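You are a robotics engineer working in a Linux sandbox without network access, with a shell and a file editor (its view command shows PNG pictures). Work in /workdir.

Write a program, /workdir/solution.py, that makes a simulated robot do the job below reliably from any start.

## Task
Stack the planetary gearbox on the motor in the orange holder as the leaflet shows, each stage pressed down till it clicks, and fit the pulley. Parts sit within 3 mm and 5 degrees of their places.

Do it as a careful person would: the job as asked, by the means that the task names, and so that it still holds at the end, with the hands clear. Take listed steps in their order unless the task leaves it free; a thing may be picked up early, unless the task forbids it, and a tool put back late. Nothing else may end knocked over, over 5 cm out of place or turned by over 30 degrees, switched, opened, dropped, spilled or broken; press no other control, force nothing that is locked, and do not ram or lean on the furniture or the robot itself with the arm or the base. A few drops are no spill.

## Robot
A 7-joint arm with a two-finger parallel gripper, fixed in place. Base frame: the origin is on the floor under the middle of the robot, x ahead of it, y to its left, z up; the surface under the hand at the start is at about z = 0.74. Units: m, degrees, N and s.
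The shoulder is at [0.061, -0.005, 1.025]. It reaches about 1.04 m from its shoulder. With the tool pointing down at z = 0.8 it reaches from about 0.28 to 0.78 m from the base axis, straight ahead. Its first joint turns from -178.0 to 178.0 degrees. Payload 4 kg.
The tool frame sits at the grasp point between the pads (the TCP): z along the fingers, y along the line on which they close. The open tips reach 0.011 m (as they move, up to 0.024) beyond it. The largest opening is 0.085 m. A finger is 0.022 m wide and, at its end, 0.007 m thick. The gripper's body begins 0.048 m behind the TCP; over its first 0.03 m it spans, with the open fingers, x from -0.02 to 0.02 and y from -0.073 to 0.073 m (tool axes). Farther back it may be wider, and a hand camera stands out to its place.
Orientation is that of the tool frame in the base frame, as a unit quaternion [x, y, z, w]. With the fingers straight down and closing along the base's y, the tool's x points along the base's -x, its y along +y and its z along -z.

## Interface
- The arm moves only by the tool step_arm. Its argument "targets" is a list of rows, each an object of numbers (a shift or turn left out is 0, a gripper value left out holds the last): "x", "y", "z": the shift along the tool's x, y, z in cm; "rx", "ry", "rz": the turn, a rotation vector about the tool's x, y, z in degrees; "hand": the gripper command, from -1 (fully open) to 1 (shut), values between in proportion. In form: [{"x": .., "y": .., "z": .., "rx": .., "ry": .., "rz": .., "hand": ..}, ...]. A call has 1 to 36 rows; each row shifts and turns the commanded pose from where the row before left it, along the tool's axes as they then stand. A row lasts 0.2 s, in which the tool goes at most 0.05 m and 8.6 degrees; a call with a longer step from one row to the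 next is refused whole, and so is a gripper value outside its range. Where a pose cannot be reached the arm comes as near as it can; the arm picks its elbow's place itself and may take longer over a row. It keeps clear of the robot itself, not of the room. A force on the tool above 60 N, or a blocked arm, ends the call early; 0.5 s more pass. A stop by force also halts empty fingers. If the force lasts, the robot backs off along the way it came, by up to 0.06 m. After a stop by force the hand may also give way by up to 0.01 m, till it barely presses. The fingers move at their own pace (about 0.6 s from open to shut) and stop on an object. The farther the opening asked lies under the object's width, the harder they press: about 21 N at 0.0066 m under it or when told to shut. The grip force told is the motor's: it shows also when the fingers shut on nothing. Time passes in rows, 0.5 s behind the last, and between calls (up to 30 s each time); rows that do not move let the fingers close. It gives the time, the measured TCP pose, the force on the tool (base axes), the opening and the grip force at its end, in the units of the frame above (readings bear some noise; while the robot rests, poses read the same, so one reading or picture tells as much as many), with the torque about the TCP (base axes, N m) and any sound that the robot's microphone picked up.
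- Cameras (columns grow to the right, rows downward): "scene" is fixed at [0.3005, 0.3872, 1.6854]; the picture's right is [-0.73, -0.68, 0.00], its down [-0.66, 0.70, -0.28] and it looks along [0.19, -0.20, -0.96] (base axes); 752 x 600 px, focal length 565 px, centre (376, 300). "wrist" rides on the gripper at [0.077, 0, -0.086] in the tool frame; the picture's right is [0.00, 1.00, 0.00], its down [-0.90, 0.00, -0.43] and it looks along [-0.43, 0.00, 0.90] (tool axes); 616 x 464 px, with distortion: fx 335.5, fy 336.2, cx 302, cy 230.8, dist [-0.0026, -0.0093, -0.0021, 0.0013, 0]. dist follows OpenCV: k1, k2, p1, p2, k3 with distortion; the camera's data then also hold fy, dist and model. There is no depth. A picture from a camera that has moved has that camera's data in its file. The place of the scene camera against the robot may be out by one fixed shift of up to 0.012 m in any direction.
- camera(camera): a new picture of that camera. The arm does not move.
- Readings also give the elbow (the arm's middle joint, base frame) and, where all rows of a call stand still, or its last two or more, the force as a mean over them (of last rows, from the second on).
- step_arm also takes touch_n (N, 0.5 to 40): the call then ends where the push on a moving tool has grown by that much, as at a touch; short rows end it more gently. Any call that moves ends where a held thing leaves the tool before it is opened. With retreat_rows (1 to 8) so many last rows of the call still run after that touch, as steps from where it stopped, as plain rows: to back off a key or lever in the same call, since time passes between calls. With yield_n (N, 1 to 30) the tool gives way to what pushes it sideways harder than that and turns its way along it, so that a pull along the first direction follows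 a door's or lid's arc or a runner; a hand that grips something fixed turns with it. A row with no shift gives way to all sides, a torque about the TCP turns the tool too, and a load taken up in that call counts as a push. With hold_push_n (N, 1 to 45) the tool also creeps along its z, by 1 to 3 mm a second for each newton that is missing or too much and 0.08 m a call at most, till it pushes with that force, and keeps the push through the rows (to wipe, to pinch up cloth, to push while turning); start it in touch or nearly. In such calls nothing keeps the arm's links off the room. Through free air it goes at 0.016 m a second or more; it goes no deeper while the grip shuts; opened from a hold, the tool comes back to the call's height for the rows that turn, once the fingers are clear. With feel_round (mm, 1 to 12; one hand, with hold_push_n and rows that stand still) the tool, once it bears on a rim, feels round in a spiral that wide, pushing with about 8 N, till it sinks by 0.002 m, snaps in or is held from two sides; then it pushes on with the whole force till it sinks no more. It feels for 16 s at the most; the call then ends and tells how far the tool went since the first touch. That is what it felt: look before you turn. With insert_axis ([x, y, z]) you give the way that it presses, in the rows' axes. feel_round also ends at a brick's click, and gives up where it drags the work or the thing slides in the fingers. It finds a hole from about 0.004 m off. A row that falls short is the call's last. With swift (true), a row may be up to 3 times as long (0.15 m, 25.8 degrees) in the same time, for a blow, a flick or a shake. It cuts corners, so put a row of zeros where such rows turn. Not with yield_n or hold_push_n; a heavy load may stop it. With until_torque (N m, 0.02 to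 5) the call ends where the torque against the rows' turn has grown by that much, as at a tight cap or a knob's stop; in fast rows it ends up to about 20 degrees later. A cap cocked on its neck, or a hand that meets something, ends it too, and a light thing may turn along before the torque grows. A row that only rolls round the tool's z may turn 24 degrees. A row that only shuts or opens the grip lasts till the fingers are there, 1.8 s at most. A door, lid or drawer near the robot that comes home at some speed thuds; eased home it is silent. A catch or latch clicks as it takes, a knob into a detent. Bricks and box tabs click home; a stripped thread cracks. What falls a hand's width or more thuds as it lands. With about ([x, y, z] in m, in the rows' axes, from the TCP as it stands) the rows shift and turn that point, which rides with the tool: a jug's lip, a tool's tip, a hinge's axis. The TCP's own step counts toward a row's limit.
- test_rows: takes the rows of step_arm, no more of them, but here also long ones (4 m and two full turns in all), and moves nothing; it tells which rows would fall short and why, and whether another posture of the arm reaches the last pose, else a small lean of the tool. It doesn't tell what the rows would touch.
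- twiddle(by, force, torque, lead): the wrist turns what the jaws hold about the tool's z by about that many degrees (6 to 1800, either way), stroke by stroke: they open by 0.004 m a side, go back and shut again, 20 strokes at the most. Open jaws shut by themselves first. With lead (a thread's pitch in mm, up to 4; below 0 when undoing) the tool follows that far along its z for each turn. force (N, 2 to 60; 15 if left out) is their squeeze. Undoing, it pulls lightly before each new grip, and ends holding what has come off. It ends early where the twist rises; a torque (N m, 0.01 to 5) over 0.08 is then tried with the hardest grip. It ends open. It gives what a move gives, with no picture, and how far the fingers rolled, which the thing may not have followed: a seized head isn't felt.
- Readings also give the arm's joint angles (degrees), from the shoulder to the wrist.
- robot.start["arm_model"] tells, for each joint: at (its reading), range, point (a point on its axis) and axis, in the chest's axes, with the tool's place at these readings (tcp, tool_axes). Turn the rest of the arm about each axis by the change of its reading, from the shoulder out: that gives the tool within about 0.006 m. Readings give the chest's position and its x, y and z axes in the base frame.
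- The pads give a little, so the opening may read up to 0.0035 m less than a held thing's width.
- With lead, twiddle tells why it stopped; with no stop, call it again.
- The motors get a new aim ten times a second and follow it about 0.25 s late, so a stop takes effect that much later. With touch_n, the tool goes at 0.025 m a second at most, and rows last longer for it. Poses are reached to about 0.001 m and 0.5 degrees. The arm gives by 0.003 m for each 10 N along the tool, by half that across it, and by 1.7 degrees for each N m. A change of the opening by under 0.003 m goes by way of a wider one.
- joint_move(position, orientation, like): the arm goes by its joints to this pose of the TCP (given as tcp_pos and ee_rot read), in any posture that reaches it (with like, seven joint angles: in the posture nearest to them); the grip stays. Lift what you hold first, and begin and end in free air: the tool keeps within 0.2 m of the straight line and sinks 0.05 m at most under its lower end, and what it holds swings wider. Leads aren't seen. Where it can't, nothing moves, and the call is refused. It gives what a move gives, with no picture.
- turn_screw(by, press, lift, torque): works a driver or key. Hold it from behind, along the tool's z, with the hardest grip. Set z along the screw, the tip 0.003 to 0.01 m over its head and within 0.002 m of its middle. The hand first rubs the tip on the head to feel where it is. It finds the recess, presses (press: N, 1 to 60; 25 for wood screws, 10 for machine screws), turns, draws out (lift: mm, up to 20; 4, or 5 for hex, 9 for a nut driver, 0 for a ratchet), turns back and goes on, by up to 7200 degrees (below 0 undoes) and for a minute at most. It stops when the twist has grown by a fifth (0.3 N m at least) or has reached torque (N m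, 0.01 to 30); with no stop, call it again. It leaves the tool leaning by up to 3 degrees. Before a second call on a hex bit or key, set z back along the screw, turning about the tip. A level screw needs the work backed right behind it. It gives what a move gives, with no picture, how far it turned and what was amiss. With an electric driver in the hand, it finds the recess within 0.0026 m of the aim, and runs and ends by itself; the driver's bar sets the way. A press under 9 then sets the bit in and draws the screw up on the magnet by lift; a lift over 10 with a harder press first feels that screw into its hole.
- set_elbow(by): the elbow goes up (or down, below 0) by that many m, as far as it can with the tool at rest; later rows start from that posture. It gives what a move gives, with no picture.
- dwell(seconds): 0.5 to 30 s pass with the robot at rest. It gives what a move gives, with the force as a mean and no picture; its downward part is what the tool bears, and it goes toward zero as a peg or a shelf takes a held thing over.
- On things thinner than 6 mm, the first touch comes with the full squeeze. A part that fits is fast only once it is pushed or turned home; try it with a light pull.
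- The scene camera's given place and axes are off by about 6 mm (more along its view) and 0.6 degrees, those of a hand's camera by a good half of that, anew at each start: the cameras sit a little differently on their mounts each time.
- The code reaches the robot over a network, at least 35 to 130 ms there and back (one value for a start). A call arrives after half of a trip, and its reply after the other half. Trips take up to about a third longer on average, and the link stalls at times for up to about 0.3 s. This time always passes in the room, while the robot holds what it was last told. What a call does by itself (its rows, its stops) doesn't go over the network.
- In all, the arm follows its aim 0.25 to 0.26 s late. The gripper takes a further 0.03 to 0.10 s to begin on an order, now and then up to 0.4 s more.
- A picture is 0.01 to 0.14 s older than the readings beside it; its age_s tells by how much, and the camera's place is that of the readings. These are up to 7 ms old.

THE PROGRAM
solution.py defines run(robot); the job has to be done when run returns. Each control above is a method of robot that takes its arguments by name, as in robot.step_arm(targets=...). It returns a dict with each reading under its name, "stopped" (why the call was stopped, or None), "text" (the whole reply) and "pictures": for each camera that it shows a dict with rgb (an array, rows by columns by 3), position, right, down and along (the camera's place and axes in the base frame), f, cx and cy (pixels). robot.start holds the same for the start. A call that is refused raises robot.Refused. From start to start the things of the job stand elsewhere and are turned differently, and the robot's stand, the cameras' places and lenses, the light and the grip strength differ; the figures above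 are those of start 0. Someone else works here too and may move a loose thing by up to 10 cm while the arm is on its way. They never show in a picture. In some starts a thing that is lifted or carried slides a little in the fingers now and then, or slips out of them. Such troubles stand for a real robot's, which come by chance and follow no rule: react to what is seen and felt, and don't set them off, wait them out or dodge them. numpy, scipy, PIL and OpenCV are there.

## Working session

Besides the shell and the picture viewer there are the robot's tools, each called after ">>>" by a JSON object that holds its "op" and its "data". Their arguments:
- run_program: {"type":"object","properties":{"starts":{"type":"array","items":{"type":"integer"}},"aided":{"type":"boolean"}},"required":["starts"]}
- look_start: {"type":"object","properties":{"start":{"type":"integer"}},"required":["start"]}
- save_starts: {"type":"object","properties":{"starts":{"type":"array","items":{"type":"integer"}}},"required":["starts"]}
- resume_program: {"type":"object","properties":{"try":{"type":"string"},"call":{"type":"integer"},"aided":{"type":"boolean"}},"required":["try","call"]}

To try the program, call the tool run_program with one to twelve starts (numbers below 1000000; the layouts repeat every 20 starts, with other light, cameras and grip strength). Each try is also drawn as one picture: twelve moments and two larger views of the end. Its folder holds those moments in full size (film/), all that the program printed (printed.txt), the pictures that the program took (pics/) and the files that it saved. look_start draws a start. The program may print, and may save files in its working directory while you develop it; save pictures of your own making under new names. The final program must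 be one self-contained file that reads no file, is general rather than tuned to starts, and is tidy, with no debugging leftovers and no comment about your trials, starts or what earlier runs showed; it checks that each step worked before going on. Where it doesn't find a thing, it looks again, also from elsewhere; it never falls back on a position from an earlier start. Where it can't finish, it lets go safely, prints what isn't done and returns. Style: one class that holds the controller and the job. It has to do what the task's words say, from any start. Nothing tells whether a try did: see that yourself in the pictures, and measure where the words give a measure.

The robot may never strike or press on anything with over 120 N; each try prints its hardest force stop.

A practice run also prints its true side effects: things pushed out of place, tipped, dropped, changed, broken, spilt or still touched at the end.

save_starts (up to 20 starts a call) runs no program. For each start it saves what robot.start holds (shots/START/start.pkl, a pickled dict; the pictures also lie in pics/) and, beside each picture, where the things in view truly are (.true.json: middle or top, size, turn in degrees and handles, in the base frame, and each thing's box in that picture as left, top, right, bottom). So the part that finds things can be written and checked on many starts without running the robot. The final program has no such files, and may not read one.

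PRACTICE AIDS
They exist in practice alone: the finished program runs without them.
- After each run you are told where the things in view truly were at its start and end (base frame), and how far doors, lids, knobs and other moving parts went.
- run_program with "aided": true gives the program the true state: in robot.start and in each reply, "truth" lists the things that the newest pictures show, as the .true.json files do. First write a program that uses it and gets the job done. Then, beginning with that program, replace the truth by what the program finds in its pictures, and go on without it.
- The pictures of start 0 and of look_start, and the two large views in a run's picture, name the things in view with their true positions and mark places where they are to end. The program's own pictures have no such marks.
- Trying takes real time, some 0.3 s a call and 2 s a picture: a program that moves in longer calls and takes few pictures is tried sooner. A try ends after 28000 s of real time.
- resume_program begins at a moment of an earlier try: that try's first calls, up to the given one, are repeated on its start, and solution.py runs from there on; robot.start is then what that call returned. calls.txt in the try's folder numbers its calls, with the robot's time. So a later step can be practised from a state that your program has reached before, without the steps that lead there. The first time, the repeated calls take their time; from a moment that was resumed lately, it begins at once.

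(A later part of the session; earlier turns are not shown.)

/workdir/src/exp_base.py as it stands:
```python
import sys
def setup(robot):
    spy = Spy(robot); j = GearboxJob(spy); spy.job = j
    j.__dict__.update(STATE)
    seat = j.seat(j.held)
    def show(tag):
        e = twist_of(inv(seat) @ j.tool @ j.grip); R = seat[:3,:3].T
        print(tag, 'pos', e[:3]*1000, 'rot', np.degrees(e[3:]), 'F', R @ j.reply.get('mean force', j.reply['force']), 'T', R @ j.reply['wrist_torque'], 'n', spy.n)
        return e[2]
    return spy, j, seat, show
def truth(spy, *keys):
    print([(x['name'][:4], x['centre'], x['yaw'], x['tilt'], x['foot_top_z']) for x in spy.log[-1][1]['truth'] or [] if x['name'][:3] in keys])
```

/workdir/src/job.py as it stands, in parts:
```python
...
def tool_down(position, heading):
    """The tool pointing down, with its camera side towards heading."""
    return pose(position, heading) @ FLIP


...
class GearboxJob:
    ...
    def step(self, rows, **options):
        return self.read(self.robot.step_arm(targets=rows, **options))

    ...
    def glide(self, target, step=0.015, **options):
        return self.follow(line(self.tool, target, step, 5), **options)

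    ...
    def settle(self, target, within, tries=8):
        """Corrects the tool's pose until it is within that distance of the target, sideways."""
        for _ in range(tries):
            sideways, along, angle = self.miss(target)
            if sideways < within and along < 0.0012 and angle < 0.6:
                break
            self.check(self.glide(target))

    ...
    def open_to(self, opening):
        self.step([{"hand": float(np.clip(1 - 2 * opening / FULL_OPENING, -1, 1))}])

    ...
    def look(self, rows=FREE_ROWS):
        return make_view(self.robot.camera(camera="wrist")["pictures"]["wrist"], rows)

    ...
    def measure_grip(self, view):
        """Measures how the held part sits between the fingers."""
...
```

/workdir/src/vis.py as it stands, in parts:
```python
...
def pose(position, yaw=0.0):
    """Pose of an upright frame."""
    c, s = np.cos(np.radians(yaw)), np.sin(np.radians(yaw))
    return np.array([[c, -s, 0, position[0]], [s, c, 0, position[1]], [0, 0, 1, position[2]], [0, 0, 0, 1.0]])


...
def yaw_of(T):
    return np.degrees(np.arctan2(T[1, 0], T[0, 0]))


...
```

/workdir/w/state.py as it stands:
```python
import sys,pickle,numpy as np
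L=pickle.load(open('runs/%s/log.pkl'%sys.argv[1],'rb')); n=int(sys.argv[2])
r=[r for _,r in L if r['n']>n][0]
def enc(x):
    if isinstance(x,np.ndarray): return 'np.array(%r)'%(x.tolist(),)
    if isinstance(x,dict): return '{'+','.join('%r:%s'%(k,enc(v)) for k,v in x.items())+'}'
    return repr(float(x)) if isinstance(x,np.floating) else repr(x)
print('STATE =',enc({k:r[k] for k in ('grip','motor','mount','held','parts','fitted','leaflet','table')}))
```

>>> {"op": "resume_program", "data": {"try": "009_start9", "call": 116, "aided": true}}

```text
start 9: the program ran to its end; ended at 223 s after 52 calls; force stops 0; side effects: pg red is still touched; picture: runs/010_start9/film.png
truly, at the start (base frame, m): toothed pulley middle [0.38, -0.153, 0.749], turned -84.0 degrees; blue gear stage middle [0.477, -0.033, 0.753], turned -81.0 degrees; red gear stage middle [0.241, -0.313, 0.753], turned -116.0 degrees; output stage middle [0.32, -0.354, 0.764], turned -118.0 degrees; green gear stage middle [0.431, -0.099, 0.753], turned -143.0 degrees; arm motor middle [0.403, -0.248, 0.785], turned -135.0 degrees; planetary gearbox leaflet middle [0.52, -0.38, 0.873], turned -134.0 degrees
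truly, at the end (base frame, m): toothed pulley middle [0.38, -0.153, 0.749], turned -84.0 degrees; blue gear stage middle [0.403, -0.248, 0.833], turned -135.0 degrees; red gear stage middle [0.403, -0.248, 0.854], turned -135.0 degrees; output stage middle [0.32, -0.354, 0.764], turned -118.0 degrees; arm motor middle [0.403, -0.248, 0.785], turned -135.0 degrees; planetary gearbox leaflet middle [0.52, -0.38, 0.873], turned -134.0 degrees; green gear stage middle [0.431, -0.099, 0.753], turned -143.0 degrees
94] T [ 0.01 -0.05 -0.02] n 29
[('blue', [0.403, -0.248, 0.847], -135.0, 0, [0.834, 0.861]), ('red ', [0.403, -0.248, 0.867], -135.0, 0, [0.854, 0.881]), ('arm ', [0.403, -0.248, 0.785], -135.0, 0, [0.744, 0.827])]
push pos [-0.38  1.01 13.15] rot [-0.08  0.36  0.01] F [-0.14  0.29 -2.17] T [ 0.   -0.04 -0.03] n 31
push pos [-0.88  0.23 12.65] rot [-0.08  0.36  0.01] F [ 0.14 -0.18 -2.  ] T [-0.03 -0.    0.  ] n 32
push pos [-0.66  0.02 11.25] rot [-0.08  0.36  0.01] F [-0.11 -0.09 -2.18] T [-0.02 -0.01 -0.01] n 33
push pos [-0.31  0.8  10.15] rot [-0.08  0.36  0.01] F [ 0.18  0.15 -2.33] T [-0.03 -0.    0.  ] n 34
push pos [-0.24  0.3   8.95] rot [-0.08  0.36  0.01] F [-0.01 -0.16 -2.09] T [ 0.06 -0.01  0.01] n 35
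push pos [-0.24  0.45  8.25] rot [-0.08  0.36  0.01] F [ 0.21 -0.06 -2.66] T [ 0.02 -0.01 -0.02] n 36
push pos [-0.45  0.8   7.65] rot [-0.08  0.36  0.01] F [ 0.18  0.2  -2.37] T [-0.02  0.01  0.03] n 37
push pos [-0.17  0.66  6.95] rot [-0.08  0.36  0.01] F [-0.01 -0.12 -1.97] T [-0.02 -0.01  0.  ] n 38
push pos [-0.45  0.52  6.15] rot [-0.08  0.36  0.01] F [-0.07 -0.16 -2.04] T [-0.01  0.01 -0.01] n 39
push pos [-0.65  1.28  5.06] rot [-0.24  0.17  0.01] F [ 0.41 -1.26 -2.35] T [-0.05 -0.05  0.02] n 40
push pos [-0.03  1.08  4.35] rot [-0.08  0.36  0.01] F [-0.5  -0.09 -1.7 ] T [ 0.01  0.01 -0.01] n 41
push pos [-0.17  0.94  3.05] rot [-0.08  0.36  0.01] F [-0.42 -0.08 -1.83] T [ 0.01 -0.01  0.01] n 42
push pos [0.04 1.01 1.95] rot [-0.08  0.36  0.01] F [-0.09  0.13 -2.02] T [0.05 0.01 0.01] n 43
push pos [-0.03  0.94  1.85] rot [-0.08  0.36  0.01] F [-0.23 -0.21 -0.94] T [ 0.04 -0.01 -0.03] n 44
push pos [-0.08  0.61  0.45] rot [0.12 0.19 0.01] F [0.04 0.31 2.4 ] T [ 0.05 -0.02  0.  ] n 45
push pos [-0.15  0.54  0.45] rot [0.12 0.19 0.01] F [0.32 2.02 3.35] T [0.08 0.   0.02] n 46
push pos [-0.15  0.54  0.45] rot [0.12 0.19 0.01] F [-0.29  0.89  4.86] T [ 0.06 -0.04  0.01] n 47
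push pos [-0.15  0.54  0.45] rot [0.12 0.19 0.01] F [-0.32  1.36  6.93] T [ 0.13 -0.01  0.  ] n 48
push pos [-0.08  0.47  0.45] rot [0.12 0.19 0.01] F [-0.36  1.7   8.64] T [ 0.13 -0.05 -0.01] n 49
push pos [-0.08  0.47  0.45] rot [0.12 0.19 0.01] F [-0.48  3.01 12.92] T [ 0.19 -0.01  0.01] n 50
push pos [-0.08  0.47  0.45] rot [0.12 0.19 0.01] F [-0.64  3.21 15.21] T [0.21 0.01 0.01] n 51
[('blue', [0.403, -0.248, 0.833], -135.0, 0, [0.82, 0.847]), ('red ', [0.403, -0.248, 0.854], -135.0, 0, [0.84, 0.867]), ('arm ', [0.403, -0.248, 0.785], -135.0, 0, [0.744, 0.827])]
```

```bash
cd /workdir && cut -c1-250 $(ls -d runs/*|tail -1)/printed.txt
```

```text
start pos [0.13 0.68 0.75] rot [0.12 0.19 0.01] F [-0.11 -0.16  3.38] T [ 0.12 -0.01  0.02] n 0
push pos [0.2  0.61 0.75] rot [0.12 0.19 0.01] F [-0.44 -0.38  2.8 ] T [ 0.11 -0.02 -0.01] n 1
push pos [0.05 0.62 0.75] rot [0.22 0.24 0.01] F [ 0.98 -0.07  4.74] T [ 0.21 -0.01 -0.06] n 2
push pos [0.12 0.42 0.55] rot [0.33 0.28 0.01] F [-0.47  1.33  9.1 ] T [ 0.3   0.02 -0.05] n 3
push pos [0.19 0.35 0.55] rot [0.33 0.28 0.01] F [-0.78  1.21  9.28] T [ 0.31 -0.04  0.04] n 4
push pos [0.13 0.26 0.55] rot [0.22 0.24 0.01] F [-0.92  2.08 11.37] T [ 0.3  -0.04  0.01] n 5
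push pos [0.2  0.18 0.45] rot [0.12 0.19 0.01] F [-0.8   2.26 13.42] T [ 0.28 -0.03  0.01] n 6
push pos [0.2  0.18 0.45] rot [0.12 0.19 0.01] F [-0.68  3.09 15.39] T [0.3 0.  0. ] n 7
pull pos [0.2  0.18 0.45] rot [0.12 0.19 0.01] F [-0.83  3.16 15.36] T [ 0.27 -0.03  0.01] n 8
pull pos [0.13 0.11 0.45] rot [0.12 0.19 0.01] F [ 1.02  3.56 13.79] T [ 0.21 -0.01 -0.02] n 9
pull pos [0.13 0.11 0.45] rot [0.12 0.19 0.01] F [ 0.54  1.81 11.18] T [ 0.24 -0.01  0.  ] n 10
pull pos [0.13 0.11 0.45] rot [0.12 0.19 0.01] F [1.21 0.61 6.98] T [ 0.18 -0.02  0.01] n 11
pull pos [0.06 0.18 0.45] rot [0.12 0.19 0.01] F [1.02 0.19 5.23] T [ 0.13 -0.04  0.04] n 12
pull pos [0.13 0.11 0.45] rot [0.12 0.19 0.01] F [-0.09 -0.16  3.12] T [ 0.08 -0.05  0.  ] n 13
pull pos [0.13 0.25 0.55] rot [0.12 0.19 0.01] F [-0.07 -0.42  0.99] T [ 0.04 -0.02  0.  ] n 14
pull pos [0.04 0.31 0.75] rot [-0.08  0.36  0.01] F [ 0.19 -0.56 -2.1 ] T [0.01 0.01 0.04] n 15
pull pos [0.33 0.31 1.85] rot [-0.08  0.36  0.01] F [-0.11  0.22 -2.27] T [ 0.03  0.01 -0.02] n 16
pull pos [0.19 0.16 3.25] rot [-0.08  0.36  0.01] F [-0.15 -0.14 -2.29] T [-0.    0.03  0.01] n 17
pull pos [0.18 0.31 3.15] rot [-0.08  0.36  0.01] F [ 0.05  0.11 -2.46] T [ 0.04 -0.02  0.01] n 18
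pull pos [-0.03  0.66  4.75] rot [-0.08  0.36  0.01] F [-0.18 -0.28 -2.29] T [-0.01 -0.03  0.01] n 19
pull pos [-0.14  0.52  5.76] rot [-0.09  0.1   0.01] F [ 1.02 -0.56 -2.91] T [ 0.01 -0.05  0.02] n 20
pull pos [-0.22  0.6   5.86] rot [0.01 0.15 0.01] F [ 1.68 -0.18 -2.69] T [ 0.01 -0.06  0.  ] n 21
pull pos [-0.45  0.52  7.45] rot [-0.08  0.36  0.01] F [ 0.17  0.04 -2.19] T [ 0.02  0.02 -0.02] n 22
pull pos [-0.38  0.3   8.35] rot [-0.08  0.36  0.01] F [-0.08 -0.01 -1.99] T [ 0.02 -0.01 -0.04] n 23
pull pos [-0.66 -0.55  9.95] rot [-0.08  0.36  0.01] F [-0.12 -0.05 -2.05] T [ 0.02 -0.01  0.01] n 24
pull pos [-0.24  0.45 10.25] rot [-0.08  0.36  0.01] F [ 0.14 -0.08 -2.41] T [ 0.04 -0.01  0.01] n 25
pull pos [-0.38  0.59 11.65] rot [-0.08  0.36  0.01] F [-0.06  0.03 -1.95] T [ 0.    0.   -0.01] n 26
pull pos [-0.38  0.59 12.15] rot [-0.08  0.36  0.01] F [-0.13  0.34 -1.91] T [0. 0. 0.] n 27
pull pos [-0.45  0.52 13.45] rot [-0.08  0.36  0.01] F [-0.4   0.21 -1.95] T [0.01 0.01 0.01] n 28
pull pos [-0.53  1.01 14.05] rot [-0.08  0.36  0.01] F [-0.49 -0.   -1.94] T [ 0.01 -0.05 -0.02] n 29
[('blue', [0.403, -0.248, 0.847], -135.0, 0, [0.834, 0.861]), ('red ', [0.403, -0.248, 0.867], -135.0, 0, [0.854, 0.881]), ('arm ', [0.403, -0.248, 0.785], -135.0, 0, [0.744, 0.827])]
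push pos [-0.38  1.01 13.15] rot [-0.08  0.36  0.01] F [-0.14  0.29 -2.17] T [ 0.   -0.04 -0.03] n 31
push pos [-0.88  0.23 12.65] rot [-0.08  0.36  0.01] F [ 0.14 -0.18 -2.  ] T [-0.03 -0.    0.  ] n 32
push pos [-0.66  0.02 11.25] rot [-0.08  0.36  0.01] F [-0.11 -0.09 -2.18] T [-0.02 -0.01 -0.01] n 33
push pos [-0.31  0.8  10.15] rot [-0.08  0.36  0.01] F [ 0.18  0.15 -2.33] T [-0.03 -0.    0.  ] n 34
push pos [-0.24  0.3   8.95] rot [-0.08  0.36  0.01] F [-0.01 -0.16 -2.09] T [ 0.06 -0.01  0.01] n 35
push pos [-0.24  0.45  8.25] rot [-0.08  0.36  0.01] F [ 0.21 -0.06 -2.66] T [ 0.02 -0.01 -0.02] n 36
push pos [-0.45  0.8   7.65] rot [-0.08  0.36  0.01] F [ 0.18  0.2  -2.37] T [-0.02  0.01  0.03] n 37
push pos [-0.17  0.66  6.95] rot [-0.08  0.36  0.01] F [-0.01 -0.12 -1.97] T [-0.02 -0.01  0.  ] n 38
push pos [-0.45  0.52  6.15] rot [-0.08  0.36  0.01] F [-0.07 -0.16 -2.04] T [-0.01  0.01 -0.01] n 39
push pos [-0.65  1.28  5.06] rot [-0.24  0.17  0.01] F [ 0.41 -1.26 -2.35] T [-0.05 -0.05  0.02] n 40
push pos [-0.03  1.08  4.35] rot [-0.08  0.36  0.01] F [-0.5  -0.09 -1.7 ] T [ 0.01  0.01 -0.01] n 41
push pos [-0.17  0.94  3.05] rot [-0.08  0.36  0.01] F [-0.42 -0.08 -1.83] T [ 0.01 -0.01  0.01] n 42
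push pos [0.04 1.01 1.95] rot [-0.08  0.36  0.01] F [-0.09  0.13 -2.02] T [0.05 0.01 0.01] n 43
push pos [-0.03  0.94  1.85] rot [-0.08  0.36  0.01] F [-0.23 -0.21 -0.94] T [ 0.04 -0.01 -0.03] n 44
push pos [-0.08  0.61  0.45] rot [0.12 0.19 0.01] F [0.04 0.31 2.4 ] T [ 0.05 -0.02  0.  ] n 45
push pos [-0.15  0.54  0.45] rot [0.12 0.19 0.01] F [0.32 2.02 3.35] T [0.08 0.   0.02] n 46
push pos [-0.15  0.54  0.45] rot [0.12 0.19 0.01] F [-0.29  0.89  4.86] T [ 0.06 -0.04  0.01] n 47
push pos [-0.15  0.54  0.45] rot [0.12 0.19 0.01] F [-0.32  1.36  6.93] T [ 0.13 -0.01  0.  ] n 48
push pos [-0.08  0.47  0.45] rot [0.12 0.19 0.01] F [-0.36  1.7   8.64] T [ 0.13 -0.05 -0.01] n 49
push pos [-0.08  0.47  0.45] rot [0.12 0.19 0.01] F [-0.48  3.01 12.92] T [ 0.19 -0.01  0.01] n 50
push pos [-0.08  0.47  0.45] rot [0.12 0.19 0.01] F [-0.64  3.21 15.21] T [0.21 0.01 0.01] n 51
[('blue', [0.403, -0.248, 0.833], -135.0, 0, [0.82, 0.847]), ('red ', [0.403, -0.248, 0.854], -135.0, 0, [0.84, 0.867]), ('arm ', [0.403, -0.248, 0.785], -135.0, 0, [0.744, 0.827])]
```

```bash
cd /workdir && cat >> src/exp_base.py <<'E'
def pulltest(j, show, n=4):
    j.step([{}]*6, hold_push_n=1); show('ease')
    for i in range(n):
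        j.step([dict(z=-0.1), {}, {}]); show('pull')
E
cat > src/exp2.py <<'E'
def run(robot):
    spy, j, seat, show = setup(robot); spy.quiet = True
    try:
        show('start'); print(robot.start['text'][-200:])
        for i in range(12):
            j.step([dict(z=0.05)]); show('push')
            if 'heard' in j.reply['text']: break
        for i in range(4):
            j.step([{}]*2); show('wait')
        for i in range(6):
            j.step([dict(z=-0.1), {}, {}]); show('pull')
        j.look(None); truth(spy, 'blu', 'arm', 'red')
    except Exception: traceback.print_exc(file=sys.stdout)
    pickle.dump(spy.log, open('log.pkl', 'wb'))
E
cat src/vis.py src/job.py src/dev.py src/state.py src/exp_base.py src/exp2.py > solution.py; tail -60 runs/010_start9/calls.txt | head -12
```

```text
109 154.3 s step_arm
110 156.4 s step_arm
111 157.6 s step_arm
112 158.7 s step_arm
113 159.9 s step_arm
114 161.1 s step_arm
115 162.2 s step_arm
116 163.5 s step_arm
117 164.7 s step_arm
118 165.9 s step_arm
119 167.0 s step_arm
120 168.2 s step_arm
```

>>> {"op": "resume_program", "data": {"try": "009_start9", "call": 111, "aided": true}}

```text
start 9: the program ran to its end; ended at 175 s after 19 calls; force stops 0; side effects: pg red is still touched; picture: runs/011_start9/film.png
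truly, at the start (base frame, m): toothed pulley middle [0.38, -0.153, 0.749], turned -84.0 degrees; blue gear stage middle [0.477, -0.033, 0.753], turned -81.0 degrees; red gear stage middle [0.241, -0.313, 0.753], turned -116.0 degrees; output stage middle [0.32, -0.354, 0.764], turned -118.0 degrees; green gear stage middle [0.431, -0.099, 0.753], turned -143.0 degrees; arm motor middle [0.403, -0.248, 0.785], turned -135.0 degrees; planetary gearbox leaflet middle [0.52, -0.38, 0.873], turned -134.0 degrees
truly, at the end (base frame, m): toothed pulley middle [0.38, -0.153, 0.749], turned -84.0 degrees; blue gear stage middle [0.403, -0.248, 0.838], turned -135.0 degrees; red gear stage middle [0.403, -0.248, 0.858], turned -135.0 degrees; output stage middle [0.32, -0.354, 0.764], turned -118.0 degrees; arm motor middle [0.403, -0.248, 0.785], turned -135.0 degrees; planetary gearbox leaflet middle [0.52, -0.38, 0.873], turned -134.0 degrees; green gear stage middle [0.431, -0.099, 0.753], turned -143.0 degrees
start pos [-0.11  0.3   3.75] rot [-0.12  0.47  0.01] F [ 0.94  0.22 -1.25] T [-0.02  0.01  0.02] n 0
-17.0]
elbow: [0.1965, -0.1379, 1.3978]
joints allow a turn about the tool's z of: [230.0, -250.0]
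chest position: [0.0001, 0.0, 1.0249]
chest axes: [[1.0, 0.0, 0.0], [0.0, 1.0, 0.0], [0.0, 0.0, 1.0]]
push pos [-0.17 -0.04  3.75] rot [0.03 0.4  0.01] F [1.62 2.06 0.6 ] T [ 0.04 -0.04 -0.01] n 1
push pos [-0.16  0.37  2.75] rot [-0.18  0.32  0.01] F [ 1.48  0.08 -1.4 ] T [ 0.04 -0.04 -0.02] n 2
push pos [-0.1   0.29  2.65] rot [-0.23  0.42  0.01] F [ 1.84  0.15 -0.5 ] T [-0.04  0.01 -0.02] n 3
push pos [0.1  0.23 1.65] rot [-0.12  0.47  0.01] F [1.13 0.15 0.  ] T [ 0.04 -0.04  0.03] n 4
push pos [0.18 0.57 1.45] rot [-0.23  0.42  0.01] F [-0.42 -1.27  1.7 ] T [-0.03 -0.   -0.02] n 5
push pos [0.18 0.57 1.35] rot [-0.23  0.42  0.01] F [ 0.14 -0.71  1.7 ] T [-0.04  0.03  0.  ] n 6
push pos [0.25 0.5  1.35] rot [-0.23  0.42  0.01] F [-1.13 -0.85  2.6 ] T [-0.01  0.02 -0.01] n 7
   [8 t=163.8] heard: snap, pop
push pos [0.18 0.87 0.85] rot [-0.08  0.36  0.01] F [ 0.29 -0.99  3.1 ] T [ 0.13 -0.08  0.03] n 8
wait pos [0.26 0.82 0.85] rot [0.07 0.3  0.01] F [-0.44 -0.65  3.93] T [ 0.13 -0.1   0.  ] n 9
wait pos [0.26 0.82 0.85] rot [0.07 0.3  0.01] F [-0.54 -0.27  3.92] T [ 0.16 -0.08  0.01] n 10
wait pos [0.26 0.82 0.85] rot [0.07 0.3  0.01] F [-0.15 -0.37  3.87] T [ 0.14 -0.08  0.01] n 11
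wait pos [0.26 0.82 0.85] rot [0.07 0.3  0.01] F [-0.41 -0.28  4.08] T [ 0.12 -0.11  0.04] n 12
pull pos [0.26 0.68 0.85] rot [0.18 0.34 0.01] F [-0.28  0.32  3.61] T [ 0.13 -0.11  0.  ] n 13
pull pos [-0.03  0.38  0.95] rot [-0.08  0.36  0.01] F [ 0.32  0.85 -1.45] T [ 0.1  -0.04 -0.03] n 14
pull pos [-0.22  0.43  1.86] rot [-0.24  0.17  0.01] F [ 2.21  0.53 -0.56] T [ 0.01 -0.08  0.03] n 15
pull pos [-0.03  0.79  3.05] rot [-0.18  0.32  0.01] F [ 1.19  0.61 -2.57] T [ 0.02 -0.05 -0.01] n 16
pull pos [-0.18  0.37  4.55] rot [-0.12  0.47  0.01] F [ 0.48  0.12 -2.1 ] T [0.02 0.04 0.02] n 17
pull pos [-0.18  0.36  4.45] rot [-0.23  0.42  0.01] F [ 0.23  0.18 -2.28] T [ 0.01 -0.01  0.07] n 18
[('blue', [0.403, -0.248, 0.838], -135.0, 1, [0.824, 0.851]), ('red ', [0.403, -0.248, 0.858], -135.0, 1, [0.844, 0.872]), ('arm ', [0.403, -0.248, 0.785], -135.0, 0, [0.744, 0.827])]
```

```bash
cd /workdir && cut -c1-250 $(ls -d runs/*|tail -1)/printed.txt | head -24
```

```text
start pos [-0.11  0.3   3.75] rot [-0.12  0.47  0.01] F [ 0.94  0.22 -1.25] T [-0.02  0.01  0.02] n 0
-17.0]
elbow: [0.1965, -0.1379, 1.3978]
joints allow a turn about the tool's z of: [230.0, -250.0]
chest position: [0.0001, 0.0, 1.0249]
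chest axes: [[1.0, 0.0, 0.0], [0.0, 1.0, 0.0], [0.0, 0.0, 1.0]]
push pos [-0.17 -0.04  3.75] rot [0.03 0.4  0.01] F [1.62 2.06 0.6 ] T [ 0.04 -0.04 -0.01] n 1
push pos [-0.16  0.37  2.75] rot [-0.18  0.32  0.01] F [ 1.48  0.08 -1.4 ] T [ 0.04 -0.04 -0.02] n 2
push pos [-0.1   0.29  2.65] rot [-0.23  0.42  0.01] F [ 1.84  0.15 -0.5 ] T [-0.04  0.01 -0.02] n 3
push pos [0.1  0.23 1.65] rot [-0.12  0.47  0.01] F [1.13 0.15 0.  ] T [ 0.04 -0.04  0.03] n 4
push pos [0.18 0.57 1.45] rot [-0.23  0.42  0.01] F [-0.42 -1.27  1.7 ] T [-0.03 -0.   -0.02] n 5
push pos [0.18 0.57 1.35] rot [-0.23  0.42  0.01] F [ 0.14 -0.71  1.7 ] T [-0.04  0.03  0.  ] n 6
push pos [0.25 0.5  1.35] rot [-0.23  0.42  0.01] F [-1.13 -0.85  2.6 ] T [-0.01  0.02 -0.01] n 7
   [8 t=163.8] heard: snap, pop
push pos [0.18 0.87 0.85] rot [-0.08  0.36  0.01] F [ 0.29 -0.99  3.1 ] T [ 0.13 -0.08  0.03] n 8
wait pos [0.26 0.82 0.85] rot [0.07 0.3  0.01] F [-0.44 -0.65  3.93] T [ 0.13 -0.1   0.  ] n 9
wait pos [0.26 0.82 0.85] rot [0.07 0.3  0.01] F [-0.54 -0.27  3.92] T [ 0.16 -0.08  0.01] n 10
wait pos [0.26 0.82 0.85] rot [0.07 0.3  0.01] F [-0.15 -0.37  3.87] T [ 0.14 -0.08  0.01] n 11
wait pos [0.26 0.82 0.85] rot [0.07 0.3  0.01] F [-0.41 -0.28  4.08] T [ 0.12 -0.11  0.04] n 12
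pull pos [0.26 0.68 0.85] rot [0.18 0.34 0.01] F [-0.28  0.32  3.61] T [ 0.13 -0.11  0.  ] n 13
pull pos [-0.03  0.38  0.95] rot [-0.08  0.36  0.01] F [ 0.32  0.85 -1.45] T [ 0.1  -0.04 -0.03] n 14
pull pos [-0.22  0.43  1.86] rot [-0.24  0.17  0.01] F [ 2.21  0.53 -0.56] T [ 0.01 -0.08  0.03] n 15
pull pos [-0.03  0.79  3.05] rot [-0.18  0.32  0.01] F [ 1.19  0.61 -2.57] T [ 0.02 -0.05 -0.01] n 16
pull pos [-0.18  0.37  4.55] rot [-0.12  0.47  0.01] F [ 0.48  0.12 -2.1 ] T [0.02 0.04 0.02] n 17
```

```bash
cd /workdir && cat > src/exp2.py <<'E'
def run(robot):
    spy, j, seat, show = setup(robot); spy.quiet = True
    try:
        show('start'); grasp = j.tool.copy()
        j.open_to(0.066); j.glide(pose([0,0,0.035]) @ j.tool)
        j.step([dict(hand=1)])
        over = tool_down([*seat[:2,3], seat[2,3] + 0.007 + 0.0228 + 0.004], yaw_of(j.tool))
        j.glide(over); j.settle(over, 0.001)
        j.step([dict(z=0.1)]*8+[{}]*2, touch_n=2); show('touch')
        for i in range(8):
            j.step([dict(z=0.07), {}, {}]); show('push')
        j.glide(pose([0,0,0.012]) @ j.tool); j.open_to(0.066)
        g = seat @ inv(j.grip); j.glide(g, 0.005); j.settle(g, 0.0005); j.step([dict(hand=1)]); j.step([{}]*3); show('grip')
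        for i in range(4):
            j.step([dict(z=-0.1), {}, {}]); show('pull')
        j.look(None); truth(spy, 'blu', 'arm', 'red')
    except Exception: traceback.print_exc(file=sys.stdout)
    pickle.dump(spy.log, open('log.pkl', 'wb'))
E
cat src/vis.py src/job.py src/dev.py src/state.py src/exp_base.py src/exp2.py > solution.py
```

```text
(no output)
```

>>> {"op": "resume_program", "data": {"try": "009_start9", "call": 111, "aided": true}}

```text
start 9: the program ran to its end; ended at 197 s after 32 calls; force stops 0; side effects: pg red is still touched; picture: runs/012_start9/film.png
truly, at the start (base frame, m): toothed pulley middle [0.38, -0.153, 0.749], turned -84.0 degrees; blue gear stage middle [0.477, -0.033, 0.753], turned -81.0 degrees; red gear stage middle [0.241, -0.313, 0.753], turned -116.0 degrees; output stage middle [0.32, -0.354, 0.764], turned -118.0 degrees; green gear stage middle [0.431, -0.099, 0.753], turned -143.0 degrees; arm motor middle [0.403, -0.248, 0.785], turned -135.0 degrees; planetary gearbox leaflet middle [0.52, -0.38, 0.873], turned -134.0 degrees
truly, at the end (base frame, m): toothed pulley middle [0.38, -0.153, 0.749], turned -84.0 degrees; blue gear stage middle [0.403, -0.248, 0.837], turned -135.0 degrees; red gear stage middle [0.404, -0.248, 0.858], turned -135.0 degrees; output stage middle [0.32, -0.354, 0.764], turned -118.0 degrees; arm motor middle [0.403, -0.248, 0.785], turned -135.0 degrees; planetary gearbox leaflet middle [0.52, -0.38, 0.873], turned -134.0 degrees; green gear stage middle [0.431, -0.099, 0.753], turned -143.0 degrees
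start pos [-0.11  0.3   3.75] rot [-0.12  0.47  0.01] F [ 0.94  0.22 -1.25] T [-0.02  0.01  0.02] n 0
   [6 t=165.2] heard: snap
touch pos [-0.09 -0.42 25.55] rot [1.2  0.27 0.02] F [0.42 0.28 0.5 ] T [-0.01 -0.04  0.03] n 6
push pos [-0.02 -0.5  25.75] rot [1.05 0.33 0.02] F [-0.12 -0.21  0.02] T [ 0.   -0.01  0.  ] n 7
push pos [ 0.98 -0.77 24.85] rot [1.2  0.27 0.02] F [-0.09  0.18  0.75] T [-0.    0.01 -0.03] n 8
push pos [ 0.98 -0.77 24.85] rot [1.2  0.27 0.02] F [-0.4   0.36  2.18] T [ 0.01 -0.01  0.01] n 9
push pos [ 0.91 -0.85 24.75] rot [1.1  0.23 0.02] F [0.96 0.19 4.52] T [ 0.04 -0.04 -0.03] n 10
push pos [ 0.91 -0.85 24.75] rot [1.1  0.23 0.02] F [0.73 0.22 4.54] T [ 0.02 -0.02 -0.01] n 11
push pos [ 0.91 -0.85 24.75] rot [1.1  0.23 0.02] F [1.16 0.8  5.93] T [ 0.01 -0.01  0.03] n 12
push pos [ 0.91 -0.86 24.75] rot [0.99 0.18 0.02] F [0.93 1.52 8.67] T [ 0.06  0.02 -0.01] n 13
push pos [ 0.91 -0.86 24.75] rot [0.99 0.18 0.02] F [0.94 1.52 8.45] T [ 0.04  0.01 -0.06] n 14
   [26 t=190.5] heard: pop
grip pos [-0.13 -0.48  0.36] rot [-0.16 -0.04  0.38] F [-0.61 -0.31  0.12] T [-0.09 -0.04  0.  ] n 27
pull pos [-0.14 -0.46  0.56] rot [0.01 0.15 0.42] F [-0.04 -0.45  0.15] T [-0.01 -0.01 -0.05] n 28
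pull pos [-0.28 -0.74  1.96] rot [0.01 0.15 0.42] F [ 0.03 -0.24  0.12] T [0.01 0.01 0.  ] n 29
pull pos [-0.21 -0.53  2.46] rot [0.01 0.15 0.42] F [-0.    0.1  -1.89] T [-0.02  0.02  0.  ] n 30
pull pos [-0.28 -0.74  3.76] rot [0.01 0.15 0.42] F [-0.19  0.23 -2.  ] T [-0.03  0.01  0.  ] n 31
[('blue', [0.403, -0.248, 0.837], -135.0, 1, [0.824, 0.851]), ('red ', [0.403, -0.248, 0.858], -135.0, 1, [0.844, 0.871]), ('arm ', [0.403, -0.248, 0.785], -135.0, 0, [0.744, 0.827])]
```

```bash
cd /workdir && cat > src/exp2.py <<'E'
def run(robot):
    spy, j, seat, show = setup(robot); spy.quiet = True
    try:
        show('start')
        j.step([dict(z=0.7), {}, {}]); show('push')
        pulltest(j, show)
        j.look(None); truth(spy, 'blu', 'arm', 'red')
        j.step([dict(z=0.7), {}, {}]); show('push')
        pulltest(j, show)
        j.look(None); truth(spy, 'blu', 'arm', 'red')
    except Exception: traceback.print_exc(file=sys.stdout)
    pickle.dump(spy.log, open('log.pkl', 'wb'))
E
cat src/vis.py src/job.py src/dev.py src/state.py src/exp_base.py src/exp2.py > solution.py
```

```text
(no output)
```

>>> {"op": "resume_program", "data": {"try": "009_start9", "call": 111, "aided": true}}

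```text
start 9: the program ran to its end; ended at 173 s after 14 calls; force stops 0; side effects: pg red is still touched; picture: runs/013_start9/film.png
truly, at the start (base frame, m): toothed pulley middle [0.38, -0.153, 0.749], turned -84.0 degrees; blue gear stage middle [0.477, -0.033, 0.753], turned -81.0 degrees; red gear stage middle [0.241, -0.313, 0.753], turned -116.0 degrees; output stage middle [0.32, -0.354, 0.764], turned -118.0 degrees; green gear stage middle [0.431, -0.099, 0.753], turned -143.0 degrees; arm motor middle [0.403, -0.248, 0.785], turned -135.0 degrees; planetary gearbox leaflet middle [0.52, -0.38, 0.873], turned -134.0 degrees
truly, at the end (base frame, m): toothed pulley middle [0.38, -0.153, 0.749], turned -84.0 degrees; blue gear stage middle [0.403, -0.248, 0.837], turned -135.0 degrees; red gear stage middle [0.403, -0.248, 0.858], turned -135.0 degrees; output stage middle [0.32, -0.354, 0.764], turned -118.0 degrees; arm motor middle [0.403, -0.248, 0.785], turned -135.0 degrees; planetary gearbox leaflet middle [0.52, -0.38, 0.873], turned -134.0 degrees; green gear stage middle [0.431, -0.099, 0.753], turned -143.0 degrees
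start pos [-0.11  0.3   3.75] rot [-0.12  0.47  0.01] F [ 0.94  0.22 -1.25] T [-0.02  0.01  0.02] n 0
   [1 t=158.7] heard: snap, pop
push pos [ 0.26 -0.02  0.65] rot [0.18 0.34 0.01] F [0.6  3.38 8.03] T [ 0.25 -0.07 -0.01] n 1
ease pos [-0.08  0.3   0.76] rot [-0.14  0.21  0.01] F [ 1.94 -0.32  1.03] T [ 0.03 -0.08  0.02] n 2
pull pos [0.05 0.44 0.85] rot [-0.18  0.32  0.01] F [ 1.29 -0.16 -2.3 ] T [ 0.01 -0.08  0.  ] n 3
pull pos [-0.17 -0.19  2.65] rot [-0.08  0.36  0.01] F [ 1.01  1.77 -1.16] T [ 0.09 -0.03 -0.02] n 4
pull pos [-0.04  0.23  3.75] rot [-0.12  0.47  0.01] F [ 0.52  0.91 -2.86] T [ 0.04 -0.04  0.01] n 5
pull pos [0.03 0.16 3.85] rot [-0.12  0.47  0.01] F [ 0.25  0.4  -2.53] T [ 0.06 -0.01  0.02] n 6
[('blue', [0.404, -0.248, 0.837], -135.0, 0, [0.823, 0.85]), ('red ', [0.403, -0.248, 0.857], -135.0, 0, [0.843, 0.871]), ('arm ', [0.404, -0.248, 0.785], -135.0, 0, [0.744, 0.827])]
push pos [-0.02 -0.04  0.55] rot [-0.03  0.25  0.01] F [1.43 0.83 4.01] T [ 0.16 -0.07 -0.02] n 8
ease pos [-0.15  0.09  0.66] rot [-0.14  0.21  0.01] F [ 2.34 -0.43  0.91] T [ 0.06 -0.12  0.01] n 9
pull pos [-0.3   0.24  1.85] rot [-0.03  0.25  0.01] F [ 1.68  0.14 -1.54] T [ 0.05 -0.06  0.04] n 10
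pull pos [-0.25  0.3   2.05] rot [-0.12  0.47  0.01] F [ 1.06  0.17 -2.63] T [-0.01 -0.06  0.01] n 11
pull pos [-0.32  0.37  3.45] rot [-0.12  0.47  0.01] F [ 0.68  0.32 -2.43] T [ 0.   -0.01  0.05] n 12
pull pos [-0.18  0.5   4.65] rot [-0.23  0.42  0.01] F [ 0.07  0.23 -1.93] T [ 0.01 -0.04  0.01] n 13
[('blue', [0.403, -0.248, 0.837], -135.0, 0, [0.824, 0.851]), ('red ', [0.403, -0.248, 0.858], -135.0, 0, [0.844, 0.871]), ('arm ', [0.403, -0.248, 0.785], -135.0, 0, [0.744, 0.827])]
```

```bash
cd /workdir && cat > src/exp2.py <<'E'
def run(robot):
    spy, j, seat, show = setup(robot); spy.quiet = True
    try:
        show('start'); grasp = j.tool.copy()
        j.step([{}]*6, hold_push_n=1); show('ease')
        j.open_to(0.066); j.glide(pose([0,0,0.035]) @ j.tool)
        j.step([dict(hand=1)])
        over = tool_down([*seat[:2,3], seat[2,3] + 0.007 + 0.0228 + 0.004], yaw_of(j.tool))
        j.glide(over); j.settle(over, 0.001)
        j.step([dict(z=0.1)]*8+[{}]*2, touch_n=2); show('touch')
        for i in range(8):
            j.step([dict(z=0.2), {}, {}]); show('push')
        j.glide(pose([0,0,0.025]) @ j.tool); j.open_to(0.056)
        g = pose([0,0,-0.018]) @ seat @ inv(j.grip); j.glide(g, 0.005); j.settle(g, 0.0005); j.step([dict(hand=1)]); j.step([{}]*3); show('grip')
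        for i in range(5):
            j.step([dict(z=0.15), {}, {}]); show('push')
        pulltest(j, show)
        j.look(None); truth(spy, 'blu', 'arm', 'red')
        j.step([dict(z=-0.5)]*6+[{}]*2); show('up')
        for z in (0.01, 0.006, 0.003):
            gg = pose([0,0,z]) @ g; j.glide(gg, 0.003, touch_n=4); j.settle(gg, 0.0004); show('down')
        for i in range(7):
            j.step([dict(z=0.1), {}, {}]); show('push')
        pulltest(j, show)
        j.look(None); truth(spy, 'blu', 'arm', 'red')
    except Exception: traceback.print_exc(file=sys.stdout)
    pickle.dump(spy.log, open('log.pkl', 'wb'))
E
cat src/vis.py src/job.py src/dev.py src/state.py src/exp_base.py src/exp2.py > solution.py
```

```text
(no output)
```

>>> {"op": "resume_program", "data": {"try": "013_start9", "call": 112, "aided": true}}

```text
start 9: the program ran to its end; ended at 225 s after 51 calls; force stops 0; side effects: pg blue is still touched; pg red is still touched; picture: runs/014_start9/film.png
truly, at the start (base frame, m): toothed pulley middle [0.38, -0.153, 0.749], turned -84.0 degrees; blue gear stage middle [0.477, -0.033, 0.753], turned -81.0 degrees; red gear stage middle [0.241, -0.313, 0.753], turned -116.0 degrees; output stage middle [0.32, -0.354, 0.764], turned -118.0 degrees; green gear stage middle [0.431, -0.099, 0.753], turned -143.0 degrees; arm motor middle [0.403, -0.248, 0.785], turned -135.0 degrees; planetary gearbox leaflet middle [0.52, -0.38, 0.873], turned -134.0 degrees
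truly, at the end (base frame, m): toothed pulley middle [0.38, -0.153, 0.749], turned -84.0 degrees; blue gear stage middle [0.404, -0.248, 0.834], turned -135.0 degrees; red gear stage middle [0.404, -0.248, 0.854], turned -135.0 degrees; output stage middle [0.32, -0.354, 0.764], turned -118.0 degrees; arm motor middle [0.404, -0.248, 0.786], turned -135.0 degrees; planetary gearbox leaflet middle [0.52, -0.38, 0.873], turned -134.0 degrees; green gear stage middle [0.431, -0.099, 0.753], turned -143.0 degrees
 0.46 -17.34] rot [0.06 0.04 0.02] F [ 1.74 -0.05  2.29] T [ 0.01 -0.02  0.03] n 27
pull pos [ -0.07   0.33 -17.34] rot [0.16 0.09 0.01] F [ 0.58 -0.53  0.24] T [ 0.01 -0.04  0.  ] n 28
pull pos [ -0.07   0.2  -17.34] rot [ 0.31  0.02 -0.09] F [ 1.1   1.75 -2.24] T [ 0.01 -0.01 -0.03] n 29
pull pos [ -0.4    0.26 -17.24] rot [ 0.25 -0.13  0.02] F [ 2.66  1.09 -4.19] T [ 0.   -0.08  0.05] n 30
pull pos [ -0.34   0.75 -16.74] rot [ 0.1  -0.06  0.02] F [ 1.06  0.9  -7.41] T [ 0.08 -0.04 -0.02] n 31
[('blue', [0.403, -0.248, 0.834], -135.0, 0, [0.821, 0.848]), ('red ', [0.403, -0.248, 0.855], -135.0, 0, [0.841, 0.868]), ('arm ', [0.403, -0.248, 0.786], -135.0, 0, [0.745, 0.828])]
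up pos [-0.98  1.1  13.86] rot [ 0.1  -0.06  0.02] F [ 0.13  0.49 -7.11] T [ 0.06 -0.06 -0.03] n 33
down pos [ 0.05  0.32 -7.85] rot [0.07 0.3  0.01] F [-0.59  1.75 -6.82] T [0.14 0.09 0.01] n 35
down pos [  0.19   0.19 -11.65] rot [0.18 0.34 0.01] F [-1.65  3.34 -4.59] T [0.23 0.06 0.03] n 36
down pos [ -0.21   0.2  -14.84] rot [ 0.31  0.02 -0.09] F [-1.77  4.8  -3.79] T [ 0.43  0.21 -0.04] n 38
push pos [ -0.26  -0.02 -16.24] rot [ 0.25 -0.13 -0.09] F [-2.4   5.45 -3.52] T [0.4  0.23 0.05] n 39
push pos [ -0.21  -0.1  -17.14] rot [ 0.16  0.09 -0.09] F [-2.53  6.11 -2.84] T [ 0.37  0.22 -0.02] n 40
push pos [ -0.21  -0.1  -17.14] rot [ 0.16  0.09 -0.09] F [-2.27  6.38 -0.61] T [0.42 0.26 0.03] n 41
push pos [ -0.01   0.11 -17.25] rot [ 0.12  0.19 -0.09] F [-2.86  6.42  1.03] T [0.34 0.27 0.02] n 42
push pos [ -0.01   0.11 -17.25] rot [ 0.12  0.19 -0.09] F [-2.53  7.85  3.09] T [0.3  0.23 0.01] n 43
push pos [  0.06   0.04 -17.25] rot [ 0.12  0.19 -0.09] F [-2.74  7.69  2.97] T [0.33 0.25 0.02] n 44
push pos [  0.11   0.23 -17.35] rot [-0.08  0.36 -0.09] F [-2.64  7.04  4.72] T [0.3  0.25 0.03] n 45
ease pos [  0.05   0.17 -17.25] rot [-0.03  0.25 -0.09] F [-1.19  6.53  1.27] T [ 0.27  0.23 -0.02] n 46
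pull pos [  0.12   0.22 -17.35] rot [-0.18  0.31 -0.09] F [-1.29  4.72 -2.08] T [0.25 0.18 0.  ] n 47
pull pos [  0.12   0.22 -17.35] rot [-0.18  0.31 -0.09] F [-2.66  4.54 -3.7 ] T [0.23 0.16 0.04] n 48
pull pos [  0.19   0.16 -17.25] rot [-0.08  0.36 -0.09] F [-2.31  3.7  -5.73] T [0.23 0.21 0.01] n 49
pull pos [  0.25   0.1  -17.25] rot [ 0.03  0.4  -0.09] F [-2.54  3.11 -7.65] T [ 0.25  0.14 -0.01] n 50
[('blue', [0.404, -0.248, 0.834], -135.0, 0, [0.82, 0.847]), ('red ', [0.404, -0.248, 0.854], -135.0, 0, [0.84, 0.868]), ('arm ', [0.404, -0.248, 0.786], -135.0, 0, [0.744, 0.827])]
```

```bash
cd /workdir && cut -c1-250 $(ls -d runs/*|tail -1)/printed.txt | head -34
```

```text
start pos [ 0.05 -0.09  0.55] rot [0.18 0.34 0.01] F [0.8  3.62 8.14] T [ 0.25 -0.06  0.01] n 0
ease pos [-0.3   0.23  0.66] rot [-0.14  0.21  0.01] F [ 2.12 -0.02  1.01] T [ 0.04 -0.12  0.02] n 1
touch pos [ 0.52  0.08 24.65] rot [1.22 0.53 0.01] F [0.42 0.43 0.9 ] T [-0.01 -0.04  0.03] n 6
push pos [ 0.53 -0.05 24.55] rot [1.37 0.47 0.02] F [0.06 2.08 4.5 ] T [ 0.04 -0.03 -0.01] n 7
push pos [ 0.59  0.01 24.55] rot [1.22 0.53 0.01] F [-0.66  2.56  8.36] T [0.08 0.01 0.02] n 8
push pos [ 0.59  0.01 24.55] rot [1.22 0.53 0.01] F [-0.47  3.31 12.46] T [ 0.07  0.   -0.02] n 9
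push pos [ 0.6  -0.   24.55] rot [1.11 0.48 0.01] F [-0.72  4.13 16.39] T [ 0.11  0.   -0.01] n 10
push pos [ 0.6  -0.   24.55] rot [1.11 0.48 0.01] F [-1.14  5.34 20.55] T [0.13 0.01 0.01] n 11
push pos [ 0.66 -0.09 24.45] rot [0.96 0.55 0.01] F [-0.93  6.45 24.08] T [0.13 0.03 0.05] n 12
push pos [ 0.59 -0.16 24.45] rot [0.96 0.55 0.01] F [-1.25  7.7  28.77] T [0.18 0.06 0.  ] n 13
push pos [ 0.6  -0.17 24.45] rot [0.86 0.5  0.01] F [-1.66  8.85 31.75] T [ 0.22  0.04 -0.01] n 14
   [20 t=186.1] heard: snap
grip pos [ -0.06   0.33 -17.34] rot [ 0.21 -0.02  0.02] F [0.15 0.16 0.11] T [-0.04  0.01 -0.02] n 21
push pos [ -0.06   0.33 -17.34] rot [ 0.21 -0.02  0.02] F [-0.14  0.25  2.33] T [ 0.02 -0.01 -0.01] n 22
push pos [ -0.07   0.33 -17.34] rot [0.16 0.09 0.01] F [-0.72  1.43  6.66] T [0.1  0.01 0.  ] n 23
push pos [ -0.     0.26 -17.34] rot [0.16 0.09 0.01] F [-0.75  2.46 11.  ] T [ 0.11  0.02 -0.01] n 24
push pos [ -0.06   0.33 -17.34] rot [ 0.21 -0.02  0.02] F [ 0.74  2.66 12.72] T [0.18 0.01 0.  ] n 25
push pos [  0.01   0.26 -17.34] rot [ 0.21 -0.02  0.02] F [ 0.97  5.72 17.64] T [ 0.18  0.04 -0.03] n 26
ease pos [ -0.21   0.46 -17.34] rot [0.06 0.04 0.02] F [ 1.74 -0.05  2.29] T [ 0.01 -0.02  0.03] n 27
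pull pos [ -0.07   0.33 -17.34] rot [0.16 0.09 0.01] F [ 0.58 -0.53  0.24] T [ 0.01 -0.04  0.  ] n 28
pull pos [ -0.07   0.2  -17.34] rot [ 0.31  0.02 -0.09] F [ 1.1   1.75 -2.24] T [ 0.01 -0.01 -0.03] n 29
pull pos [ -0.4    0.26 -17.24] rot [ 0.25 -0.13  0.02] F [ 2.66  1.09 -4.19] T [ 0.   -0.08  0.05] n 30
pull pos [ -0.34   0.75 -16.74] rot [ 0.1  -0.06  0.02] F [ 1.06  0.9  -7.41] T [ 0.08 -0.04 -0.02] n 31
[('blue', [0.403, -0.248, 0.834], -135.0, 0, [0.821, 0.848]), ('red ', [0.403, -0.248, 0.855], -135.0, 0, [0.841, 0.868]), ('arm ', [0.403, -0.248, 0.786], -135.0, 0, [0.745, 0.828])]
up pos [-0.98  1.1  13.86] rot [ 0.1  -0.06  0.02] F [ 0.13  0.49 -7.11] T [ 0.06 -0.06 -0.03] n 33
down pos [ 0.05  0.32 -7.85] rot [0.07 0.3  0.01] F [-0.59  1.75 -6.82] T [0.14 0.09 0.01] n 35
down pos [  0.19   0.19 -11.65] rot [0.18 0.34 0.01] F [-1.65  3.34 -4.59] T [0.23 0.06 0.03] n 36
down pos [ -0.21   0.2  -14.84] rot [ 0.31  0.02 -0.09] F [-1.77  4.8  -3.79] T [ 0.43  0.21 -0.04] n 38
push pos [ -0.26  -0.02 -16.24] rot [ 0.25 -0.13 -0.09] F [-2.4   5.45 -3.52] T [0.4  0.23 0.05] n 39
push pos [ -0.21  -0.1  -17.14] rot [ 0.16  0.09 -0.09] F [-2.53  6.11 -2.84] T [ 0.37  0.22 -0.02] n 40
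push pos [ -0.21  -0.1  -17.14] rot [ 0.16  0.09 -0.09] F [-2.27  6.38 -0.61] T [0.42 0.26 0.03] n 41
push pos [ -0.01   0.11 -17.25] rot [ 0.12  0.19 -0.09] F [-2.86  6.42  1.03] T [0.34 0.27 0.02] n 42
push pos [ -0.01   0.11 -17.25] rot [ 0.12  0.19 -0.09] F [-2.53  7.85  3.09] T [0.3  0.23 0.01] n 43
push pos [  0.06   0.04 -17.25] rot [ 0.12  0.19 -0.09] F [-2.74  7.69  2.97] T [0.33 0.25 0.02] n 44
```

```bash
cd /workdir && cat > src/exp2.py <<'E'
def run(robot):
    spy, j, seat, show = setup(robot); spy.quiet = True
    rng = np.random.default_rng(1)
    try:
        for k in range(36):
            off = rng.normal(0, 0.0004, 2)
            hover = seat @ pose([*off, 0.0085]) @ inv(j.grip)
            j.glide(hover); j.settle(hover, 0.0004, 3)
            if k % 9 == 0: j.measure_grip(j.look(None)); truth(spy, 'blu', 'arm', 'red')
            j.glide(seat @ pose([*off, 0.0033]) @ inv(j.grip), 0.002); h = show('down')
            j.glide(pose([0,0,0.0085 - h + max(0, j.reply['mean force'][2]) / 2500]) @ j.tool)
    except Exception: traceback.print_exc(file=sys.stdout)
    pickle.dump(spy.log, open('log.pkl', 'wb'))
E
python3 w/state.py 009_start9 100 > src/state.py; cat src/vis.py src/job.py src/dev.py src/state.py src/exp_base.py src/exp2.py > solution.py
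```

```text
(no output)
```

>>> {"op": "resume_program", "data": {"try": "009_start9", "call": 96, "aided": true}}

```text
start 9: the program ran to its end; ended at 340 s after 160 calls; force stops 0; side effects: pg red is still touched; picture: runs/015_start9/film.png
truly, at the start (base frame, m): toothed pulley middle [0.38, -0.153, 0.749], turned -84.0 degrees; blue gear stage middle [0.477, -0.033, 0.753], turned -81.0 degrees; red gear stage middle [0.241, -0.313, 0.753], turned -116.0 degrees; output stage middle [0.32, -0.354, 0.764], turned -118.0 degrees; green gear stage middle [0.431, -0.099, 0.753], turned -143.0 degrees; arm motor middle [0.403, -0.248, 0.785], turned -135.0 degrees; planetary gearbox leaflet middle [0.52, -0.38, 0.873], turned -134.0 degrees
truly, at the end (base frame, m): toothed pulley middle [0.38, -0.153, 0.749], turned -84.0 degrees; blue gear stage middle [0.404, -0.248, 0.834], turned -135.0 degrees; red gear stage middle [0.405, -0.248, 0.861], turned -136.0 degrees; output stage middle [0.32, -0.354, 0.764], turned -118.0 degrees; arm motor middle [0.404, -0.248, 0.785], turned -135.0 degrees; planetary gearbox leaflet middle [0.52, -0.38, 0.873], turned -134.0 degrees; green gear stage middle [0.431, -0.099, 0.753], turned -143.0 degrees
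16 -0.01 -0.92] T [ 0.01 -0.05  0.  ] n 81
down pos [0.13 0.17 3.72] rot [-0.27  0.24  0.01] F [-1.88  0.96 -1.01] T [0.02 0.06 0.  ] n 84
grip red stage [-0.24 -0.55  5.57] change [-0.05 -0.    0.02] [-0.23  0.09 -0.24] [0.96] 0.05
[('blue', [0.404, -0.248, 0.834], -136.0, 0, [0.82, 0.847]), ('red ', [0.404, -0.249, 0.862], -135.0, 1, [0.848, 0.876]), ('arm ', [0.404, -0.248, 0.785], -136.0, 0, [0.744, 0.827])]
down pos [-0.21  0.31  3.35] rot [ 0.27 -0.11 -0.05] F [1.25 0.9  0.11] T [ 0.01 -0.05  0.01] n 88
down pos [-0.36  0.44  2.15] rot [ 0.12 -0.05 -0.05] F [ 0.02  0.06 -1.  ] T [ 0.03  0.   -0.01] n 94
down pos [ 0.22 -0.12  6.35] rot [ 0.16 -0.15  0.36] F [0.09 2.96 5.56] T [ 0.06 -0.01 -0.03] n 100
down pos [-0.1   0.3   3.35] rot [ 0.14  0.21 -0.16] F [-0.06  3.26  5.44] T [ 0.04 -0.02  0.02] n 103
down pos [-0.45  0.33  3.25] rot [-0.22  0.18 -0.16] F [ 1.59  0.25 -1.05] T [ 0.02 -0.05  0.02] n 106
down pos [0.33 0.   6.35] rot [-0.07  0.12  0.46] F [-0.62  2.06  6.05] T [ 0.15 -0.02  0.04] n 109
down pos [-0.05  0.58  3.26] rot [ 0.1  -0.31 -0.15] F [-0.84 -0.51 -1.36] T [-0.01  0.02  0.01] n 112
down pos [ 0.82 -0.07  6.75] rot [-0.12  0.23  0.46] F [-0.62  1.96  5.54] T [ 0.11 -0.03  0.03] n 115
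down pos [ 0.12 -0.    2.85] rot [ 0.65  0.17 -0.01] F [-1.19  3.18  4.86] T [ 0.01 -0.01  0.01] n 118
grip red stage [-0.18 -0.44  5.81] change [0.03 0.07 0.02] [0.06 0.11 0.23] [0.95] 0.05
[('blue', [0.404, -0.248, 0.834], -135.0, 0, [0.82, 0.847]), ('red ', [0.404, -0.248, 0.862], -136.0, 1, [0.848, 0.876]), ('arm ', [0.404, -0.248, 0.785], -135.0, 0, [0.744, 0.827])]
down pos [0.27 0.29 4.32] rot [-0.12  0.34 -0.18] F [-2.17  0.7   0.23] T [0.01 0.09 0.02] n 124
down pos [0.16 0.34 2.02] rot [ 0.37  0.05 -0.17] F [-0.52  0.87  2.63] T [0.01 0.04 0.  ] n 129
down pos [0.03 0.56 2.02] rot [-0.31 -0.1   0.34] F [-0.72  0.68  1.78] T [0.01 0.02 0.02] n 132
down pos [-0.32  0.24  4.42] rot [ 0.06 -0.07  0.34] F [ 0.21  1.46 -0.6 ] T [ 0.01 -0.04  0.04] n 138
down pos [-0.08 -1.13  7.22] rot [-0.11 -0.27 -0.17] F [0.44 1.8  7.76] T [ 0.24 -0.17  0.06] n 144
down pos [0.04 0.06 6.12] rot [ 0.46 -0.16 -0.17] F [-0.26  1.09  3.63] T [ 0.09 -0.08  0.02] n 148
down pos [0.   0.71 3.12] rot [-0.18  0.2   0.29] F [-0.3  -0.26 -1.01] T [ 0.   -0.01  0.01] n 151
down pos [-0.28  0.28  2.62] rot [-0.18  0.2   0.34] F [-0.07  0.65  0.19] T [ 0.01 -0.01  0.02] n 155
down pos [0.3  0.   6.42] rot [-0.14  0.09 -0.17] F [-1.05  1.41  4.04] T [ 0.13 -0.1   0.02] n 159
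```

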